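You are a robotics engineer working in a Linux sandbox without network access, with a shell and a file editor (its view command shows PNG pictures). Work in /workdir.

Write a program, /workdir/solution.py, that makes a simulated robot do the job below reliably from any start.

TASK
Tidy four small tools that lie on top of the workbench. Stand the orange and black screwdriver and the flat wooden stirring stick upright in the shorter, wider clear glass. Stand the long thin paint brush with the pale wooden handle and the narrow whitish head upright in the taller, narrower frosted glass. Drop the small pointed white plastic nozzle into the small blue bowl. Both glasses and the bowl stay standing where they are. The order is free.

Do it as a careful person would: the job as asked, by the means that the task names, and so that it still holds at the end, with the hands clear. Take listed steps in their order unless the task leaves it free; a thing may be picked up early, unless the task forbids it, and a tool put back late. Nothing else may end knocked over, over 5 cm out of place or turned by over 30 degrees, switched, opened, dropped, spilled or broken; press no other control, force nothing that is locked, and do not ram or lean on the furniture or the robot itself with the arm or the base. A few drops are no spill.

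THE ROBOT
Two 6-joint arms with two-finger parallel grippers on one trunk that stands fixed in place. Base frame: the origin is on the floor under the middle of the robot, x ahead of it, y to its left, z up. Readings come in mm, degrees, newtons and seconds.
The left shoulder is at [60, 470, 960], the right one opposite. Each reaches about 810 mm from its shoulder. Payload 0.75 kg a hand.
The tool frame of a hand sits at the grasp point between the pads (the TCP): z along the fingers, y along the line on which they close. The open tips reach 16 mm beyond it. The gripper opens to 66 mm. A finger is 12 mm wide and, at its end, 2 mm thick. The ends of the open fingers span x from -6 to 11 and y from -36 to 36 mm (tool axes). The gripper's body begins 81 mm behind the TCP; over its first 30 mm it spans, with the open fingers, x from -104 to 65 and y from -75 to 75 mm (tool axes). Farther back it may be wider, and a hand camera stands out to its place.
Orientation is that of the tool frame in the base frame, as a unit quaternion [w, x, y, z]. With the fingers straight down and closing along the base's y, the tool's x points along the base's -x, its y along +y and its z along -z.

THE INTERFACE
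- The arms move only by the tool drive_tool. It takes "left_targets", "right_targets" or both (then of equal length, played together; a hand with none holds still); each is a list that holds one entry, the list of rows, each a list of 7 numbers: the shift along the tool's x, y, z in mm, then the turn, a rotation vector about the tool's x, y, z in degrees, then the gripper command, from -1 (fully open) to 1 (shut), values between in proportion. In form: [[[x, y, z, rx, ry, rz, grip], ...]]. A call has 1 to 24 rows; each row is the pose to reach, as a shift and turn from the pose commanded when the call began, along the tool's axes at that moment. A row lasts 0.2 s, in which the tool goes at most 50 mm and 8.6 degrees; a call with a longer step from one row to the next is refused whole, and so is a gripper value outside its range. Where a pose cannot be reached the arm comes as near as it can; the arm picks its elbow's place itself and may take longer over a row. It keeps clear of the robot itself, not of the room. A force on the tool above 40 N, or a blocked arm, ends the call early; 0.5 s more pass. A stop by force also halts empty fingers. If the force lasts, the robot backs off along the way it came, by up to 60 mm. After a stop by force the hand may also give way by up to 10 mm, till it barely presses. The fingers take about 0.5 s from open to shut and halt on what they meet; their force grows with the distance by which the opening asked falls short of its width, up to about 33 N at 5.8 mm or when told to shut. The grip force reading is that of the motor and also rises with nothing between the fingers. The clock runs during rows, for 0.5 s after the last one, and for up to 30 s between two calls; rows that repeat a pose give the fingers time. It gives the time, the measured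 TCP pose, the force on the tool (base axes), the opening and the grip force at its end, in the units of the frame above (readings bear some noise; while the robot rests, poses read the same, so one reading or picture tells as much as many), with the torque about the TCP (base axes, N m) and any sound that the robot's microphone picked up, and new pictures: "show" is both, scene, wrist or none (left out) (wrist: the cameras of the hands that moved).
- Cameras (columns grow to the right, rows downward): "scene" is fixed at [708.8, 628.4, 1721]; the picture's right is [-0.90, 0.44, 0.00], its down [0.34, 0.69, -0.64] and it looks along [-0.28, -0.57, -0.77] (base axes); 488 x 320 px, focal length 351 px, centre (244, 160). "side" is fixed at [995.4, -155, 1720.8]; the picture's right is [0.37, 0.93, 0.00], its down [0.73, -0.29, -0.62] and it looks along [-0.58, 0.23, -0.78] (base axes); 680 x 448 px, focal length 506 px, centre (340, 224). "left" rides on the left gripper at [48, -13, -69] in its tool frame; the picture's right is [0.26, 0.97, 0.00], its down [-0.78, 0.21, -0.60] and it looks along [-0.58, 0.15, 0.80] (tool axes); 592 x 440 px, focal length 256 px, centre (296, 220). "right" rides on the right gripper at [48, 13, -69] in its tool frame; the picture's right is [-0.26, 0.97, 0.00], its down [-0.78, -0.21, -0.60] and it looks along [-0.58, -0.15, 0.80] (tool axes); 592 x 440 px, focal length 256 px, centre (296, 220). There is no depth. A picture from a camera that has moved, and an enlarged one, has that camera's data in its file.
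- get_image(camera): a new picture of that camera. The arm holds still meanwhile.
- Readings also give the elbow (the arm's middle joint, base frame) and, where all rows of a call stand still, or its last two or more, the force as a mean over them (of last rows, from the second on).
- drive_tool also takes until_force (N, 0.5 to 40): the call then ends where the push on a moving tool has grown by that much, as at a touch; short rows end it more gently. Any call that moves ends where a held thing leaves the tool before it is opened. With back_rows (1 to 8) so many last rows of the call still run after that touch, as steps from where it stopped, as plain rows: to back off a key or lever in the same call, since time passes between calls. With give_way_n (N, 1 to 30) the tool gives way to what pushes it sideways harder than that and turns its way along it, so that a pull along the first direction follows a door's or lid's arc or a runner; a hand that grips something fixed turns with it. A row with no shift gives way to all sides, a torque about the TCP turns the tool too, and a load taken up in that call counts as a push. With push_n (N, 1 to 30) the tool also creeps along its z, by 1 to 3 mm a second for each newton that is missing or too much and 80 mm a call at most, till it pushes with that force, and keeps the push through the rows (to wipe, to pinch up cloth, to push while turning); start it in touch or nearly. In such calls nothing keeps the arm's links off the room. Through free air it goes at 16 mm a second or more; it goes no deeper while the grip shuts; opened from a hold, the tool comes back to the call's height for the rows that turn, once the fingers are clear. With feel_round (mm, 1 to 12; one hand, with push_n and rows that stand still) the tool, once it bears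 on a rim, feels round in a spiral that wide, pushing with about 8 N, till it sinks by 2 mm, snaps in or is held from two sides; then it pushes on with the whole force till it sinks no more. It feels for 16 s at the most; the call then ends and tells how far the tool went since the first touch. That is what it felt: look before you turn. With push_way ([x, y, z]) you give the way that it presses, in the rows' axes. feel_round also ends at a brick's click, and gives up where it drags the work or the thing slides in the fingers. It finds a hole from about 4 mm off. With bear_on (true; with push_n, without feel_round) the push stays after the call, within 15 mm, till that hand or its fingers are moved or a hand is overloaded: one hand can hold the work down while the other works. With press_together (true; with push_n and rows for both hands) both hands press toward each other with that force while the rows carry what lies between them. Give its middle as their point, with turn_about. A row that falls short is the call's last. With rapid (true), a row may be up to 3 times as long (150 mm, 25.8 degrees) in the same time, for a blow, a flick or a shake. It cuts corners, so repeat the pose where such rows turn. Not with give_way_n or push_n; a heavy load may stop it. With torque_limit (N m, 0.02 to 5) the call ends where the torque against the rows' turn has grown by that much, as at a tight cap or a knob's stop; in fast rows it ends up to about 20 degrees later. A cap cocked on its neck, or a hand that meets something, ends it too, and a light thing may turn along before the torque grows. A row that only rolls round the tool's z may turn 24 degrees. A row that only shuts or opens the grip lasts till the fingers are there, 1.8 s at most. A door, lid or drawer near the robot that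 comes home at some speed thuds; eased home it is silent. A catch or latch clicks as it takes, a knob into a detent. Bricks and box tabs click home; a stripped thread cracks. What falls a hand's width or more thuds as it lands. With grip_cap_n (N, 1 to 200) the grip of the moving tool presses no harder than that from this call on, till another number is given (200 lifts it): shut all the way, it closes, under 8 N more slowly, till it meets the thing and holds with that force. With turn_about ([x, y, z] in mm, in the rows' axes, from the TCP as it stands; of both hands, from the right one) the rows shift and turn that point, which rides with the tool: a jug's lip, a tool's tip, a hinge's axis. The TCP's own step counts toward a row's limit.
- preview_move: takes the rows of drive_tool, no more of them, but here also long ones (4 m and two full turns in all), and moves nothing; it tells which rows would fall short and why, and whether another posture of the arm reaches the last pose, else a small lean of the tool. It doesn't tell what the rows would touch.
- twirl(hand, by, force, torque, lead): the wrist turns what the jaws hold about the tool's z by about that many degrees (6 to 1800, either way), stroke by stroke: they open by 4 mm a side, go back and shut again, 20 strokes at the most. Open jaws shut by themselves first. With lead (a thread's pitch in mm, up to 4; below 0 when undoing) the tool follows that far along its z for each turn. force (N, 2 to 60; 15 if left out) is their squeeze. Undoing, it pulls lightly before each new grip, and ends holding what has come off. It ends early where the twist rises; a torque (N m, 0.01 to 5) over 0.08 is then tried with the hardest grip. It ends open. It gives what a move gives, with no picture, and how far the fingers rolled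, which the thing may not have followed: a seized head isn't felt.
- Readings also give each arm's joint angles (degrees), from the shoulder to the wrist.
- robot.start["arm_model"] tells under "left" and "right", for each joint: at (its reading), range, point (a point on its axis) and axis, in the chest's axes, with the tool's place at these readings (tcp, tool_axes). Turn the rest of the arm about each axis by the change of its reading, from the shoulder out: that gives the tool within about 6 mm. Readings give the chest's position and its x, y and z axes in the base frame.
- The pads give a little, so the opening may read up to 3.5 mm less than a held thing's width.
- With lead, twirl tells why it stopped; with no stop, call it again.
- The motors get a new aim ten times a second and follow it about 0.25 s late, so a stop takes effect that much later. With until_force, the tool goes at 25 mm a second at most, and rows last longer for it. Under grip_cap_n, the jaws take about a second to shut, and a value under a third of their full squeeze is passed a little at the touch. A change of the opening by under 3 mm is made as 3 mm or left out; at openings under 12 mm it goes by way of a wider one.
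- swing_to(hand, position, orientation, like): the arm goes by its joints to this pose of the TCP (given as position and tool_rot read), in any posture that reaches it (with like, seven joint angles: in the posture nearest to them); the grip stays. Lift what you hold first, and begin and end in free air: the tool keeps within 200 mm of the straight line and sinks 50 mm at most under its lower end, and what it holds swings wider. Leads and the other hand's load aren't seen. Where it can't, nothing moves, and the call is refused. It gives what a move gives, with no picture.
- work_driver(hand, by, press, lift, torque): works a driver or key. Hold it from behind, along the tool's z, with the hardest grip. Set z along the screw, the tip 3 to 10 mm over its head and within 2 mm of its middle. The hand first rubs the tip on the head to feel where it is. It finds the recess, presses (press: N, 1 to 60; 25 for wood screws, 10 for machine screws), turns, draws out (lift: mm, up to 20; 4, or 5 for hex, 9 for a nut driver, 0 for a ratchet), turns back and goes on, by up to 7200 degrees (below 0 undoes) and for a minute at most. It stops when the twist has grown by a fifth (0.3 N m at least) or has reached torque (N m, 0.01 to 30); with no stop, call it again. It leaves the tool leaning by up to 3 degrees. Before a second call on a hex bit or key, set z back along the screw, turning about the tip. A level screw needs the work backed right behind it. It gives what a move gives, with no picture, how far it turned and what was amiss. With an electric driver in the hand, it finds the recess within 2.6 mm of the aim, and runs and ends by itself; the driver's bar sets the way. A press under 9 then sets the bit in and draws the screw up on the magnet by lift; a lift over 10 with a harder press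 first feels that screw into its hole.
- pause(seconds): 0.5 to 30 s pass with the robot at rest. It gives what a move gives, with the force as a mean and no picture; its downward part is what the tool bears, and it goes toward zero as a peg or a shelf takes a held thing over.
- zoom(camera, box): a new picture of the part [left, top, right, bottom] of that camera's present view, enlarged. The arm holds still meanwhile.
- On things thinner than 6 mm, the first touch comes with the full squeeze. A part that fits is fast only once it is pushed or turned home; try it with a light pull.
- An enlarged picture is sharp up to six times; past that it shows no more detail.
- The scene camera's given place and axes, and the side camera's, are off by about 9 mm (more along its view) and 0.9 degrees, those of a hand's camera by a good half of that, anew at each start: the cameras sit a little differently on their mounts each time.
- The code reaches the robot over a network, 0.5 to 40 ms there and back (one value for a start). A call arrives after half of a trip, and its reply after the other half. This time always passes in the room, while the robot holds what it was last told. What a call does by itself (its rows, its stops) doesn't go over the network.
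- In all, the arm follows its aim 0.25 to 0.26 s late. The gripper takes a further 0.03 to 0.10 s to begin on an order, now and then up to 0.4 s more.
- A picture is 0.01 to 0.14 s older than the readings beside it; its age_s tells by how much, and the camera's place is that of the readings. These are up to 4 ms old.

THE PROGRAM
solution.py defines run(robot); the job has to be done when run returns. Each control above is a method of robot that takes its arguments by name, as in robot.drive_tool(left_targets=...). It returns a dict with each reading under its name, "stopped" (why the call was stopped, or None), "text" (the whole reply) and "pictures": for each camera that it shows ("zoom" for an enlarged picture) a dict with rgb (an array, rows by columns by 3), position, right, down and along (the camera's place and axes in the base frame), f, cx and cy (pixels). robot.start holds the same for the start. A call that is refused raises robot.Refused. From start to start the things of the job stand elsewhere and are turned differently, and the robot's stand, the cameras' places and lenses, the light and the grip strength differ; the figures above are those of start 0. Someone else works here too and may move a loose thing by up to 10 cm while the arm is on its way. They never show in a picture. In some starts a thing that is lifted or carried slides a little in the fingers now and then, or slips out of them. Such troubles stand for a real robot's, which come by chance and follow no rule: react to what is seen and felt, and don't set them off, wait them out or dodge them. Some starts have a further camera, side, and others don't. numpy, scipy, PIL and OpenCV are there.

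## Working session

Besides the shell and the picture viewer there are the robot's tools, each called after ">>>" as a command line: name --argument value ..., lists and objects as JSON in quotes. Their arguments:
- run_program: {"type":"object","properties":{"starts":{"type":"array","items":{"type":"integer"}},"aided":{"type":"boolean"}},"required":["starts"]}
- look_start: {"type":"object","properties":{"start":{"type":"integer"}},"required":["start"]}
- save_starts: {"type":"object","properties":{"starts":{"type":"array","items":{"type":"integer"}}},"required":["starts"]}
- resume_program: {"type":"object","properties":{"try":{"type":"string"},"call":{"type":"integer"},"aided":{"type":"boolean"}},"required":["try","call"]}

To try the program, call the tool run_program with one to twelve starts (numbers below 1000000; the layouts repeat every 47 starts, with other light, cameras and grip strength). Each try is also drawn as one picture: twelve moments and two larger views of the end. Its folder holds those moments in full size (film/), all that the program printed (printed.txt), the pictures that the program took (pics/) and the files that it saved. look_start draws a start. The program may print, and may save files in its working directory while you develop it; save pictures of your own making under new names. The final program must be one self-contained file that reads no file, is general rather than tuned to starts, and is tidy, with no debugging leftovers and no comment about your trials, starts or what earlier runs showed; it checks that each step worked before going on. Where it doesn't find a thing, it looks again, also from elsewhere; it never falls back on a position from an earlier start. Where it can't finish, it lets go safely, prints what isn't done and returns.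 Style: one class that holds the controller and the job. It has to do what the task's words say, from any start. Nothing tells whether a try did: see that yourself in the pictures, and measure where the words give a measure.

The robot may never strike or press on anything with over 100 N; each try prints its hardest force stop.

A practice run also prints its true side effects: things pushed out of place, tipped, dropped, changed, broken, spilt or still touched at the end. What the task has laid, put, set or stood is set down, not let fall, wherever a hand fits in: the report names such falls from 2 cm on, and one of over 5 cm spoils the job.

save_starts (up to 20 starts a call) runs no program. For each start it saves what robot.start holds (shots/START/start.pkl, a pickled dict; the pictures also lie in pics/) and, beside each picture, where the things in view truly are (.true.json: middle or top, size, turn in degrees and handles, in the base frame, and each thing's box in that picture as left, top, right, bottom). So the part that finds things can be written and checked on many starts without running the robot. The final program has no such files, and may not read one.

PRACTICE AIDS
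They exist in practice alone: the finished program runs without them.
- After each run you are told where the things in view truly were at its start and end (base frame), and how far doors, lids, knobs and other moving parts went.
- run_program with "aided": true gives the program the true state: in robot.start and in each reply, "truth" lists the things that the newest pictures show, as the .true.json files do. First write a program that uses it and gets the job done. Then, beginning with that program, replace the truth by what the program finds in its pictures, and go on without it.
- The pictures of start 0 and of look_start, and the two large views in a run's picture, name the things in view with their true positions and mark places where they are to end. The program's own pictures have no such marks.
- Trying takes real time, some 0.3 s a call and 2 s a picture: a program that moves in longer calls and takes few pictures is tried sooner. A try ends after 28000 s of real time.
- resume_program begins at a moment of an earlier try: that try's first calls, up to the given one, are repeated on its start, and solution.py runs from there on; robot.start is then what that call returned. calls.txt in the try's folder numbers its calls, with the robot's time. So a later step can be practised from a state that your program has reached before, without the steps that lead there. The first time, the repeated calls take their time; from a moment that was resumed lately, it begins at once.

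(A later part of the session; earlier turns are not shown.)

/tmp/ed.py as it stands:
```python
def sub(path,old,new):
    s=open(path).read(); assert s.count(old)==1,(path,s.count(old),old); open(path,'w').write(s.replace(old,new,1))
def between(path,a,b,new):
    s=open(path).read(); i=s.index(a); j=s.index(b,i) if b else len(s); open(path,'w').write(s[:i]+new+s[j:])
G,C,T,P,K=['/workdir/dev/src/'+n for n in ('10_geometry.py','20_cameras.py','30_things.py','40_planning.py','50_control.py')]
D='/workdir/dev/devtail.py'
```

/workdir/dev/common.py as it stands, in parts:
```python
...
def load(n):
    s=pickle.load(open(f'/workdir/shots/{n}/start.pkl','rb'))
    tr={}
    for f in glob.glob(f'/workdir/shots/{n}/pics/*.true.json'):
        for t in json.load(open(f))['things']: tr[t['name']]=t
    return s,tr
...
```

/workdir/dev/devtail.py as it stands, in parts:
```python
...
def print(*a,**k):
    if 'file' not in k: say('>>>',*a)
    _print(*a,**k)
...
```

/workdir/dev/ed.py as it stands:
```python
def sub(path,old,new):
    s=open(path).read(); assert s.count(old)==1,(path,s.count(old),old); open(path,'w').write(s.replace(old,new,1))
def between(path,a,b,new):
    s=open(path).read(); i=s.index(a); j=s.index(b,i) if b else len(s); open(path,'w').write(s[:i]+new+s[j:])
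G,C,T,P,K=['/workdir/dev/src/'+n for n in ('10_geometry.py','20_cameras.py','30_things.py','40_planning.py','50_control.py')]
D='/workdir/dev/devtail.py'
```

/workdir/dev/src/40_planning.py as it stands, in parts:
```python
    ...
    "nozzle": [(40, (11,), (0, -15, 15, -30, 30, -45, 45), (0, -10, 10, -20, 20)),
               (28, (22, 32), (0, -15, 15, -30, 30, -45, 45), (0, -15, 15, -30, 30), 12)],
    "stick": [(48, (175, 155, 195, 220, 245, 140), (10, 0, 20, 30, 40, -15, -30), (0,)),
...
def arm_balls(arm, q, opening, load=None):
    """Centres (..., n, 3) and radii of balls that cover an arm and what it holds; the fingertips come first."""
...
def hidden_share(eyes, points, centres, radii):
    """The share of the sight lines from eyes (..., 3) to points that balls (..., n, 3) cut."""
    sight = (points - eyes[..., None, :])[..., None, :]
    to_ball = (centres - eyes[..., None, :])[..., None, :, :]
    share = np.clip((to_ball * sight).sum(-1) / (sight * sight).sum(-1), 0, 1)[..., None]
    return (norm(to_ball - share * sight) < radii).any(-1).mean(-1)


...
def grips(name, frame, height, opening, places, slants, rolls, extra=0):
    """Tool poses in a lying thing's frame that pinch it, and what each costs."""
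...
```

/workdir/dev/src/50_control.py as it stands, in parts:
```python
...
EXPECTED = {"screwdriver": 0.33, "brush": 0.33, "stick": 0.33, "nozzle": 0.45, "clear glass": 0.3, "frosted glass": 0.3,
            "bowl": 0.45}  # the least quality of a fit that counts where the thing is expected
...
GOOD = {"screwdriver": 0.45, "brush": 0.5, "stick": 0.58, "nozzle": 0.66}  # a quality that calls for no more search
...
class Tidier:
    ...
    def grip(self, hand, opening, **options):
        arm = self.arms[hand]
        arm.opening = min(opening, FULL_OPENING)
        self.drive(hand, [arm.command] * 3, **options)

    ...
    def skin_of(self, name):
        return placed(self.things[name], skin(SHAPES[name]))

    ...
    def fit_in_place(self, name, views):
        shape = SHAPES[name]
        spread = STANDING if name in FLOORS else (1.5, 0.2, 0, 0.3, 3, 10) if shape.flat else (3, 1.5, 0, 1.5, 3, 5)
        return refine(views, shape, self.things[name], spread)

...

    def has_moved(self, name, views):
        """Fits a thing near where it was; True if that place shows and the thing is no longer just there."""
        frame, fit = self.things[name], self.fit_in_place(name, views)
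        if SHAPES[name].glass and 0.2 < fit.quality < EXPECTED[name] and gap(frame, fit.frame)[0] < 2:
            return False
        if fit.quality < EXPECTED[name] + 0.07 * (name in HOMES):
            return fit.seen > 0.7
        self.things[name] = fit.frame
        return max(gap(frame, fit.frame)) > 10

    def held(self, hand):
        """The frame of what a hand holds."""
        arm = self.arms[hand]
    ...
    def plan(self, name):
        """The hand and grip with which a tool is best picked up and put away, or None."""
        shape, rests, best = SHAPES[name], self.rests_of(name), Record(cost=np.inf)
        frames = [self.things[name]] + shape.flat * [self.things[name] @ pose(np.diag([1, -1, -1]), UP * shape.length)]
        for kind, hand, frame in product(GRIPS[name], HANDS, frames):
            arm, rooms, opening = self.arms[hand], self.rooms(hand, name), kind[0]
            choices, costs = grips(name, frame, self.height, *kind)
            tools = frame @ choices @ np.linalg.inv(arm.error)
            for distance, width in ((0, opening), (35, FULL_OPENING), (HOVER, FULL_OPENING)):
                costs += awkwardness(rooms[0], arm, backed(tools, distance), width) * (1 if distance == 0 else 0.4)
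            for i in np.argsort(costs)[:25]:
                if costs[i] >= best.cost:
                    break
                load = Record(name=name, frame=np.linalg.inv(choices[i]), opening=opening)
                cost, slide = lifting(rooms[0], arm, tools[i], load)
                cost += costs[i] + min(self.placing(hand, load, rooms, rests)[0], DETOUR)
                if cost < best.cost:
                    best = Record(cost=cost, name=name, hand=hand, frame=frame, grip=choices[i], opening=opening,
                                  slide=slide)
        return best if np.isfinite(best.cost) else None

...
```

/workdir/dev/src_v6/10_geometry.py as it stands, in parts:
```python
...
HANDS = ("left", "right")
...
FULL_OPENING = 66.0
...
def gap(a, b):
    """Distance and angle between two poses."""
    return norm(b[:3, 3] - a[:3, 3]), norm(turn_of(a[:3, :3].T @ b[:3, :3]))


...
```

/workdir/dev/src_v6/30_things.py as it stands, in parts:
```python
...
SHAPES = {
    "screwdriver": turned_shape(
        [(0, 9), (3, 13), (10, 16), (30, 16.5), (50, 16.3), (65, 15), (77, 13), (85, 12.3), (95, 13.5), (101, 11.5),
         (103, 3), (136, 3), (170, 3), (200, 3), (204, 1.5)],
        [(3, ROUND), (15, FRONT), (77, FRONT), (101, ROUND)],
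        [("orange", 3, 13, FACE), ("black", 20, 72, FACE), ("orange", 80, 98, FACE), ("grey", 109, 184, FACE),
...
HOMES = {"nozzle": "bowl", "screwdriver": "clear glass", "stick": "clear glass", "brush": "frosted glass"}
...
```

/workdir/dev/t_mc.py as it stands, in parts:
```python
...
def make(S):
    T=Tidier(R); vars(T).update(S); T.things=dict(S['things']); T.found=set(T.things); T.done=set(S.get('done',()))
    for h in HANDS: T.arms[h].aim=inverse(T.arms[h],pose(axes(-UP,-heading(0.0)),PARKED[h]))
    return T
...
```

View /workdir/runs/019_start951/v015_moved_screw.jpg

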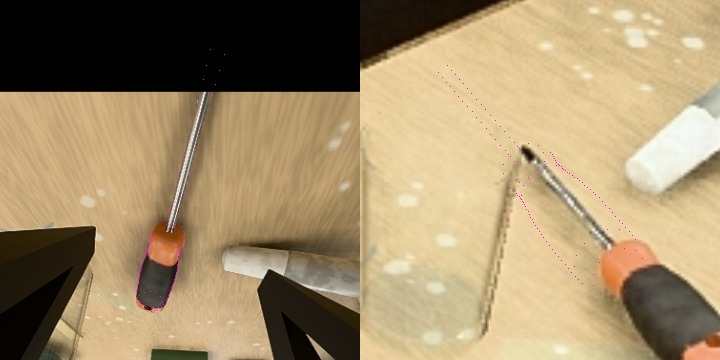

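```bash
cd /workdir/dev; cp -r src src_v7; cat > e1.py <<'E'
from ed import *
sub(K,'''        frame, fit = self.things[name], self.fit_in_place(name, views)
        if SHAPES[name].glass and 0.2 < fit.quality < EXPECTED[name] and gap(frame, fit.frame)[0] < 2:
            return False
        if fit.quality < EXPECTED[name] + 0.07 * (name in HOMES):
            return fit.seen > 0.7
''','''        frame, fit = self.things[name], self.fit_in_place(name, views)
        least = EXPECTED[name] + 0.07 * (name in HOMES)
        if name in HOMES and fit.quality < least:  # a pale part of an arm may stand before it
            other = self.fit_in_place(name, self.past_the_arms(name, views))
            fit = other if other.quality > GOOD[name] else fit
        if SHAPES[name].glass and 0.2 < fit.quality < least and gap(frame, fit.frame)[0] < 2:
            return False
        if fit.quality < least:
            return fit.seen > 0.7
''')
sub(K,'''    def has_moved(self, name, views):''','''    def past_the_arms(self, name, views):
        """The views without those of a fixed camera before which an arm covers this thing."""
        for arm in self.arms.values():
            balls = arm_balls(arm, arm.aim, FULL_OPENING)
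            views = [view for view in views
                     if view.name in HANDS or hidden_share(view.frame[:3, 3], self.skin_of(name), *balls) < 0.5]
        return views

    def has_moved(self, name, views):''')
sub(K,'''            choices, costs = grips(name, frame, self.height, *kind)
''','''            choices, costs = grips(name, frame, self.height, *kind)
            if self.attempts[name] > 1:  # what has failed twice is not done in just the same way again
                costs += self.random.uniform(0, min(2 * self.attempts[name], 8), len(costs))
''')
sub(P,"(28, (22, 32), (0,","(28, (11, 16), (0,")
E
python e1.py; cat > t_mcn.py <<'E'
import sys,glob
from t_mc import *
r=sum((pickle.load(open(f,'rb')) for f in sorted(glob.glob('/tmp/mc?.pkl'))),[])
x=[c for c in r if c['name']=='nozzle' and c['cost']>6]
print(len(x))
for c in x:
    q=make(c['S']).plan('nozzle'); print(round(c['gap']),round(c['cost'],1),(round(q.cost,1),q.opening,q.grip[:3,3],q.grip[:3,2].round(2).tolist()) if q else None)
E
OMP_NUM_THREADS=1 timeout 550 python t_mcn.py
```

```text
25
7 9.4 (np.float64(9.4), 40, array([14.4, -2.5, 11. ]), [-0.98, 0.17, -0.0])
11 6.5 (np.float64(6.5), 40, array([13.4,  2.4, 11. ]), [-0.98, -0.17, -0.0])
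15 inf None
13 18.3 (np.float64(18.3), 40, array([13.2, -2.3, 18.7]), [-0.85, 0.15, -0.5])
6 inf (np.float64(45.3), 28, array([15. , -8.6, 26. ]), [-0.75, 0.43, -0.5])
19 6.3 (np.float64(6.3), 40, array([11.4,  0. ,  4.4]), [-0.87, 0.0, 0.5])
23 30.1 (np.float64(27.0), 28, array([10.1,  0. ,  0.9]), [-0.71, 0.0, 0.71])
22 27.5 (np.float64(24.1), 28, array([14.1,  3.8, 19.9]), [-0.93, -0.25, -0.26])
10 6.3 (np.float64(6.3), 40, array([13.2,  2.3, 11. ]), [-0.98, -0.17, -0.0])
14 6.5 (np.float64(6.5), 40, array([11.3,  0. , 17.5]), [-0.87, -0.0, -0.5])
5 6.4 (np.float64(6.4), 40, array([13.3,  2.3, 11. ]), [-0.98, -0.17, -0.0])
19 8.9 (np.float64(8.9), 40, array([14.2,  2.5, 14.9]), [-0.95, -0.17, -0.26])
20 8.3 (np.float64(8.3), 40, array([12.3,  0. ,  7.7]), [-0.97, 0.0, 0.26])
10 10.9 (np.float64(10.9), 40, array([12.1,  0. ,  4. ]), [-0.87, 0.0, 0.5])
11 10.4 (np.float64(10.4), 40, array([12.3,  0. ,  7.7]), [-0.97, 0.0, 0.26])
18 11.7 (np.float64(11.7), 40, array([10.8,  0. ,  4.8]), [-0.87, 0.0, 0.5])
9 6.7 (np.float64(6.7), 40, array([13.2,  2.3, 11. ]), [-0.98, -0.17, -0.0])
23 9.0 (np.float64(9.0), 40, array([14.2,  2.5, 14.9]), [-0.95, -0.17, -0.26])
19 14.3 (np.float64(14.3), 40, array([9.1, 0. , 1.9]), [-0.71, 0.0, 0.71])
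8 8.9 (np.float64(8.9), 40, array([14. ,  2.5,  7.2]), [-0.95, -0.17, 0.26])
14 6.8 (np.float64(6.8), 40, array([13.5,  2.4, 11. ]), [-0.98, -0.17, -0.0])
19 28.9 (np.float64(28.9), 40, array([ 8.8,  0. , 19.8]), [-0.71, -0.0, -0.71])
20 17.6 (np.float64(17.6), 40, array([13.4, -2.4, 18.8]), [-0.85, 0.15, -0.5])
25 6.6 (np.float64(6.6), 40, array([10.3,  0. , 13.8]), [-0.97, -0.0, -0.26])
5 11.8 (np.float64(11.8), 40, array([10.3,  0. ,  0.7]), [-0.71, 0.0, 0.71])
```

```bash
cd /workdir; grep -n "PICK\|>>>\|plan stick\|plan nozz" runs/023_start1175/dev.log | cut -c1-210; grep -n "plan stick" runs/023_start1182/dev.log | cut -c1-200
```

```text
19:[26 t21 c26] plan nozzle ('right', np.float64(15.8), 'at', array([15.2,  4.1, 41.1]), 'z', [-0.84, -0.22, -0.5], 'x', [0.5, 0.1, -0.9], False, array([0., 0., 0.]))
21:[26 t21 c28] PICK screwdriver
86:[112 t122 c36] plan nozzle ('right', np.float64(14.3), 'at', array([14.9,  4. , 40.9]), 'z', [-0.84, -0.22, -0.5], 'x', [-0.5, -0.1, 0.9], False, array([0., 0., 0.]))
87:[112 t122 c37] plan stick ('right', np.float64(3.2), 'at', array([ 15. ,   0. , 180.5]), 'z', [-0.94, -0.0, -0.34], 'x', [-0.3, 0.0, 0.9], False, array([0., 0., 0.]))
88:[112 t122 c37] PICK stick
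152:[201 t198 c49] plan nozzle ('right', np.float64(14.1), 'at', array([14.9,  4. , 40.9]), 'z', [-0.84, -0.22, -0.5], 'x', [0.5, 0.1, -0.9], False, array([0., 0., 0.]))
154:[201 t198 c51] PICK brush
221:[297 t280 c69] plan nozzle ('right', np.float64(14.6), 'at', array([15. ,  4. , 40.9]), 'z', [-0.84, -0.22, -0.5], 'x', [-0.5, -0.1, 0.9], False, array([0., 0., 0.]))
222:[297 t280 c69] PICK nozzle
234:[311 t295 c69] >>> the right hand was stopped: stopped in row 4 (right hand): the held thing left the tool; the commanded pose is now the measured one
251:[331 t318 c73] plan nozzle ('right', np.float64(13.2), 'at', array([14.7,  3.9, 40.8]), 'z', [-0.84, -0.22, -0.5], 'x', [-0.5, -0.1, 0.9], False, array([0., 0., 0.]))
252:[331 t318 c73] PICK nozzle
304:[399 t382 c83] >>> the nozzle is in the bowl
305:[399 t382 c83] >>> the screwdriver is in the clear glass
306:[399 t382 c83] >>> the stick is in the clear glass
307:[399 t382 c83] >>> the brush is in the frosted glass
86:[110 t112 c37] plan stick ('left', np.float64(-6.1), 'at', array([ 13.7,   0. , 279.5]), 'z', [-0.77, -0.0, -0.64], 'x', [-0.6, 0.0, 0.8], False, array([0., 0., 0.]))
```

```bash
cd /workdir; sh dev/build.sh side tight; grep -n "TIGHT=" solution.py; cat dev/build.sh; awk 'length>120{print FILENAME": "FNR}' dev/src/*.py
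```

```text
1825 ../solution.py
1715:    NOSIDE=False; FAKE=False; TIGHT=True; kept=set()
#!/bin/sh
# usage: build.sh [final|noside]
cd /workdir/dev
cat src/*.py > ../solution.py
if [ "$1" != final ]; then cat devtail.py >> ../solution.py; fi
if [ "$1" = noside ]; then sed -i 's/NOSIDE=False/NOSIDE=True/' ../solution.py; fi
python -c "import ast;ast.parse(open('../solution.py').read())"; wc -l ../solution.py
if [ "$2" = fake ]; then sed -i 's/FAKE=False/FAKE=True/' ../solution.py; fi
if [ "$2" = tight ]; then sed -i 's/TIGHT=False/TIGHT=True/' ../solution.py; fi
```

>>> run_program --starts '[1182]' --aided true

```text
start 1182: the program ran to its end; ended at 658 s after 700 calls; force stops 0; side effects: none; picture: runs/024_start1182/film.png
truly, at the start (base frame, mm): sash brush middle [409.0, 360.0, 922.0], turned -178.0 degrees; frosted glass middle [628.0, 295.0, 938.0], turned -47.0 degrees; cross screwdriver middle [363.0, 178.0, 895.0], turned -49.0 degrees; drinking glass middle [588.0, 158.0, 929.0], turned -77.0 degrees; stirring stick middle [500.0, -32.0, 882.0], turned -175.0 degrees; cartridge nozzle middle [346.0, -144.0, 887.0], turned 0.0 degrees; small bowl middle [505.0, -162.0, 902.0], turned 59.0 degrees; cordless driver bit middle [370.0, 412.0, 908.0], turned to -0.5 degrees (shut 0.0, open 360.0); cordless driver direction switch middle [496.0, 398.0, 907.0], slid to 0.0 (shut 0.0, open 14.0); cordless driver trigger middle [447.0, 476.0, 909.0], slid to -0.0 (shut 0.0, open 8.0); cordless driver middle [459.0, 485.0, 909.0], turned -170.0 degrees
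truly, at the end (base frame, mm): sash brush middle [626.0, 315.0, 1027.0], turned 34.0 degrees; frosted glass middle [628.0, 295.0, 938.0], turned -47.0 degrees; cross screwdriver middle [591.0, 159.0, 993.0], turned -176.0 degrees; drinking glass middle [589.0, 158.0, 929.0], turned -78.0 degrees; stirring stick middle [551.0, 168.0, 1030.0], turned 171.0 degrees; cartridge nozzle middle [497.0, -162.0, 891.0], turned -128.0 degrees; small bowl middle [505.0, -162.0, 902.0], turned 59.0 degrees; cordless driver bit middle [370.0, 412.0, 908.0], turned to -0.5 degrees (shut 0.0, open 360.0); cordless driver trigger middle [447.0, 476.0, 909.0], slid to -0.0 (shut 0.0, open 8.0); cordless driver middle [459.0, 485.0, 909.0], turned -170.0 degrees; battery pack A middle [457.0, 593.0, 911.0], turned -170.0 degrees; cordless driver direction switch middle [496.0, 398.0, 907.0], slid to 0.0 (shut 0.0, open 14.0); battery pack A latch middle [497.0, 603.0, 911.0], turned to 0.0 degrees (shut 0.0, open 60.0)
truly, parts that move: cordless driver bit turns from 0 (shut) to 360 (open) degrees: -0.5 at the start, -0.5 to -0.5 on the way, -0.5 at the end; cordless driver direction switch slides from 0 (shut) to 14 (open) mm: 0 at the start, 0 to 0 on the way, 0 at the end; cordless driver trigger slides from 0 (shut) to 8 (open) mm: -0 at the start, -0 to -0 on the way, -0 at the end; battery pack A latch turns from 0 (shut) to 60 (open) degrees: 0 at the start, 0 to 0 on the way, 0 at the end; heat gun switch slides from 0 (shut) to 14 (open) mm: 0 at the start, 0 to 0 on the way, 0 at the end
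the right hand missed the nozzle
the stick has been moved
the right hand was stopped: stopped in row 2 (right hand): the held thing left the tool; the commanded pose is now the measured one
the right hand was stopped: stopped in row 3 (right hand): the held thing left the tool; the commanded pose is now the measured one
the right hand was stopped: stopped in row 3 (right hand): the held thing left the tool; the commanded pose is now the measured one
the right hand was stopped: stopped in row 2 (right hand): the held thing left the tool; the commanded pose is now the measured one
the right hand missed the nozzle
the nozzle is in the bowl
the screwdriver is in the clear glass
the stick is in the clear glass
the brush is in the frosted glass
```

```bash
cd /workdir; grep -n "PICK\|>>>\|has_moved nozzle\|plan nozz" runs/024_start1182/dev.log | cut -c1-190
```

```text
19:[29 t20 c27] plan nozzle ('right', np.float64(11.4), 'at', array([14.4,  3.9, 40.6]), 'z', [-0.84, -0.22, -0.5], 'x', [0.5, 0.1, -0.9], False, array([0., 0., 0.]))
20:[29 t20 c27] PICK nozzle
26:[34 t48 c27]   has_moved nozzle False 2 q0.51/s3.1 q0.85/s1.5 [ 0.6 -0.4 -0.1] 3
29:[39 t51 c28]   has_moved nozzle False 3 q0.50/s2.5 q0.85/s1.5 [-0.6 -0.1  0. ] 3
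33:[43 t58 c28] >>> the right hand missed the nozzle
50:[66 t80 c31] plan nozzle ('right', np.float64(9.7), 'at', array([13.9,  3.7, 40.3]), 'z', [-0.84, -0.22, -0.5], 'x', [0.5, 0.1, -0.9], False, array([0., 0., 0.]))
52:[66 t80 c33] PICK screwdriver
121:[153 t150 c43] plan nozzle ('right', np.float64(10.2), 'at', array([14.1,  3.8, 40.4]), 'z', [-0.84, -0.22, -0.5], 'x', [0.5, 0.1, -0.9], False, array([0., 0., 0.]))
123:[153 t150 c44] PICK stick
129:[159 t156 c44]   has_moved nozzle False 17 q0.87/s3.4 [-2.5  1.  -1. ] 3
133:[163 t159 c45] >>> the stick has been moved
149:[185 t182 c49] plan nozzle ('right', np.float64(15.8), 'at', array([15.3,  4.1, 41.2]), 'z', [-0.84, -0.22, -0.5], 'x', [0.5, 0.1, -0.9], False, array([0., 0., 0.]))
151:[185 t182 c50] PICK stick
157:[191 t188 c50]   has_moved nozzle False 21 q0.91/s2.8 [-2.1 -0.1  0.1] 3
239:[325 t287 c75] plan nozzle ('right', np.float64(15.6), 'at', array([15.3,  4.1, 41.2]), 'z', [-0.84, -0.22, -0.5], 'x', [0.5, 0.1, -0.9], False, array([0., 0., 0.]))
241:[325 t287 c81] PICK brush
317:[439 t382 c98] plan nozzle ('right', np.float64(15.5), 'at', array([15.3,  4.1, 41.1]), 'z', [-0.84, -0.22, -0.5], 'x', [0.5, 0.1, -0.9], False, array([0., 0., 0.]))
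318:[439 t382 c98] PICK nozzle
322:[444 t386 c99]   has_moved nozzle False 49 q0.45/s3.4 q0.85/s1.5 [-0.2 -0.4 -0. ] 3
326:[448 t388 c99]   has_moved nozzle False 50 q0.42/s3.1 q0.85/s1.5 [ 0.9  0.  -0.1] 3
329:[451 t394 c99] >>> the right hand was stopped: stopped in row 2 (right hand): the held thing left the tool; the commanded pose is now the measured one
346:[474 t420 c104] plan nozzle ('right', np.float64(13.2), 'at', array([13.9,  3.7, 40.3]), 'z', [-0.84, -0.22, -0.5], 'x', [-0.5, -0.1, 0.9], False, array([0., 0., 0.]))
347:[474 t420 c104] PICK nozzle
351:[481 t428 c104]   has_moved nozzle False 54 q0.47/s4.0 q0.86/s1.5 [ 0.3 -0.1 -0. ] 3
355:[485 t430 c105]   has_moved nozzle False 55 q0.43/s3.7 q0.86/s1.5 [-0.6  0.   0.1] 3
359:[489 t437 c105] >>> the right hand was stopped: stopped in row 3 (right hand): the held thing left the tool; the commanded pose is now the measured one
376:[513 t462 c108] plan nozzle ('right', np.float64(13.5), 'at', array([13.7,  3.7, 40.2]), 'z', [-0.84, -0.22, -0.5], 'x', [-0.5, -0.1, 0.9], False, array([0., 0., 0.]))
377:[513 t462 c108] PICK nozzle
381:[522 t472 c109]   has_moved nozzle False 59 q0.44/s3.9 q0.86/s1.5 [ 0.1 -0.1 -0. ] 3
385:[526 t474 c109]   has_moved nozzle False 60 q0.44/s3.8 q0.86/s1.5 [-0.1 -0.   0. ] 3
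388:[529 t480 c109] >>> the right hand was stopped: stopped in row 3 (right hand): the held thing left the tool; the commanded pose is now the measured one
405:[553 t505 c112] plan nozzle ('right', np.float64(15.6), 'at', array([13.9,  3.7, 40.3]), 'z', [-0.84, -0.22, -0.5], 'x', [-0.5, -0.1, 0.9], False, array([0., 0., 0.]))
406:[553 t505 c112] PICK nozzle
410:[560 t513 c113]   has_moved nozzle False 64 q0.49/s3.8 q0.85/s1.4 [-0.1 -0.4 -0. ] 3
414:[564 t515 c113]   has_moved nozzle False 65 q0.52/s3.0 q0.83/s1.4 [-0.3  0.1  0.1] 3
417:[567 t521 c113] >>> the right hand was stopped: stopped in row 2 (right hand): the held thing left the tool; the commanded pose is now the measured one
434:[591 t549 c118] plan nozzle ('right', np.float64(11.7), 'at', array([13.6,  3.7, 40.2]), 'z', [-0.84, -0.22, -0.5], 'x', [-0.5, -0.1, 0.9], False, array([0., 0., 0.]))
435:[591 t549 c118] PICK nozzle
439:[598 t557 c118]   has_moved nozzle False 69 q0.56/s3.8 [ 0.4 -0.4 -0.3] 3
443:[602 t559 c119]   has_moved nozzle False 70 q0.65/s2.6 [ 0.6 -0.1  0.3] 3
447:[605 t565 c119] >>> the right hand missed the nozzle
464:[629 t591 c122] plan nozzle ('right', np.float64(12.3), 'at', array([13.7,  3.7, 40.2]), 'z', [-0.84, -0.22, -0.5], 'x', [-0.5, -0.1, 0.9], False, array([0., 0., 0.]))
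465:[629 t591 c122] PICK nozzle
469:[636 t599 c123]   has_moved nozzle False 74 q0.59/s3.1 [ 0.4 -0.1 -0.1] 3
473:[640 t601 c123]   has_moved nozzle False 75 q0.66/s2.2 [0.3 0.4 0.4] 3
517:[700 t658 c132] >>> the nozzle is in the bowl
518:[700 t658 c132] >>> the screwdriver is in the clear glass
519:[700 t658 c132] >>> the stick is in the clear glass
520:[700 t658 c132] >>> the brush is in the frosted glass
```

```bash
cd /workdir; sh dev/build.sh side; grep -n "TIGHT=False; kept" solution.py; cp -r dev/src dev/src_v8
```

```text
1825 ../solution.py
1715:    NOSIDE=False; FAKE=False; TIGHT=False; kept=set()
```

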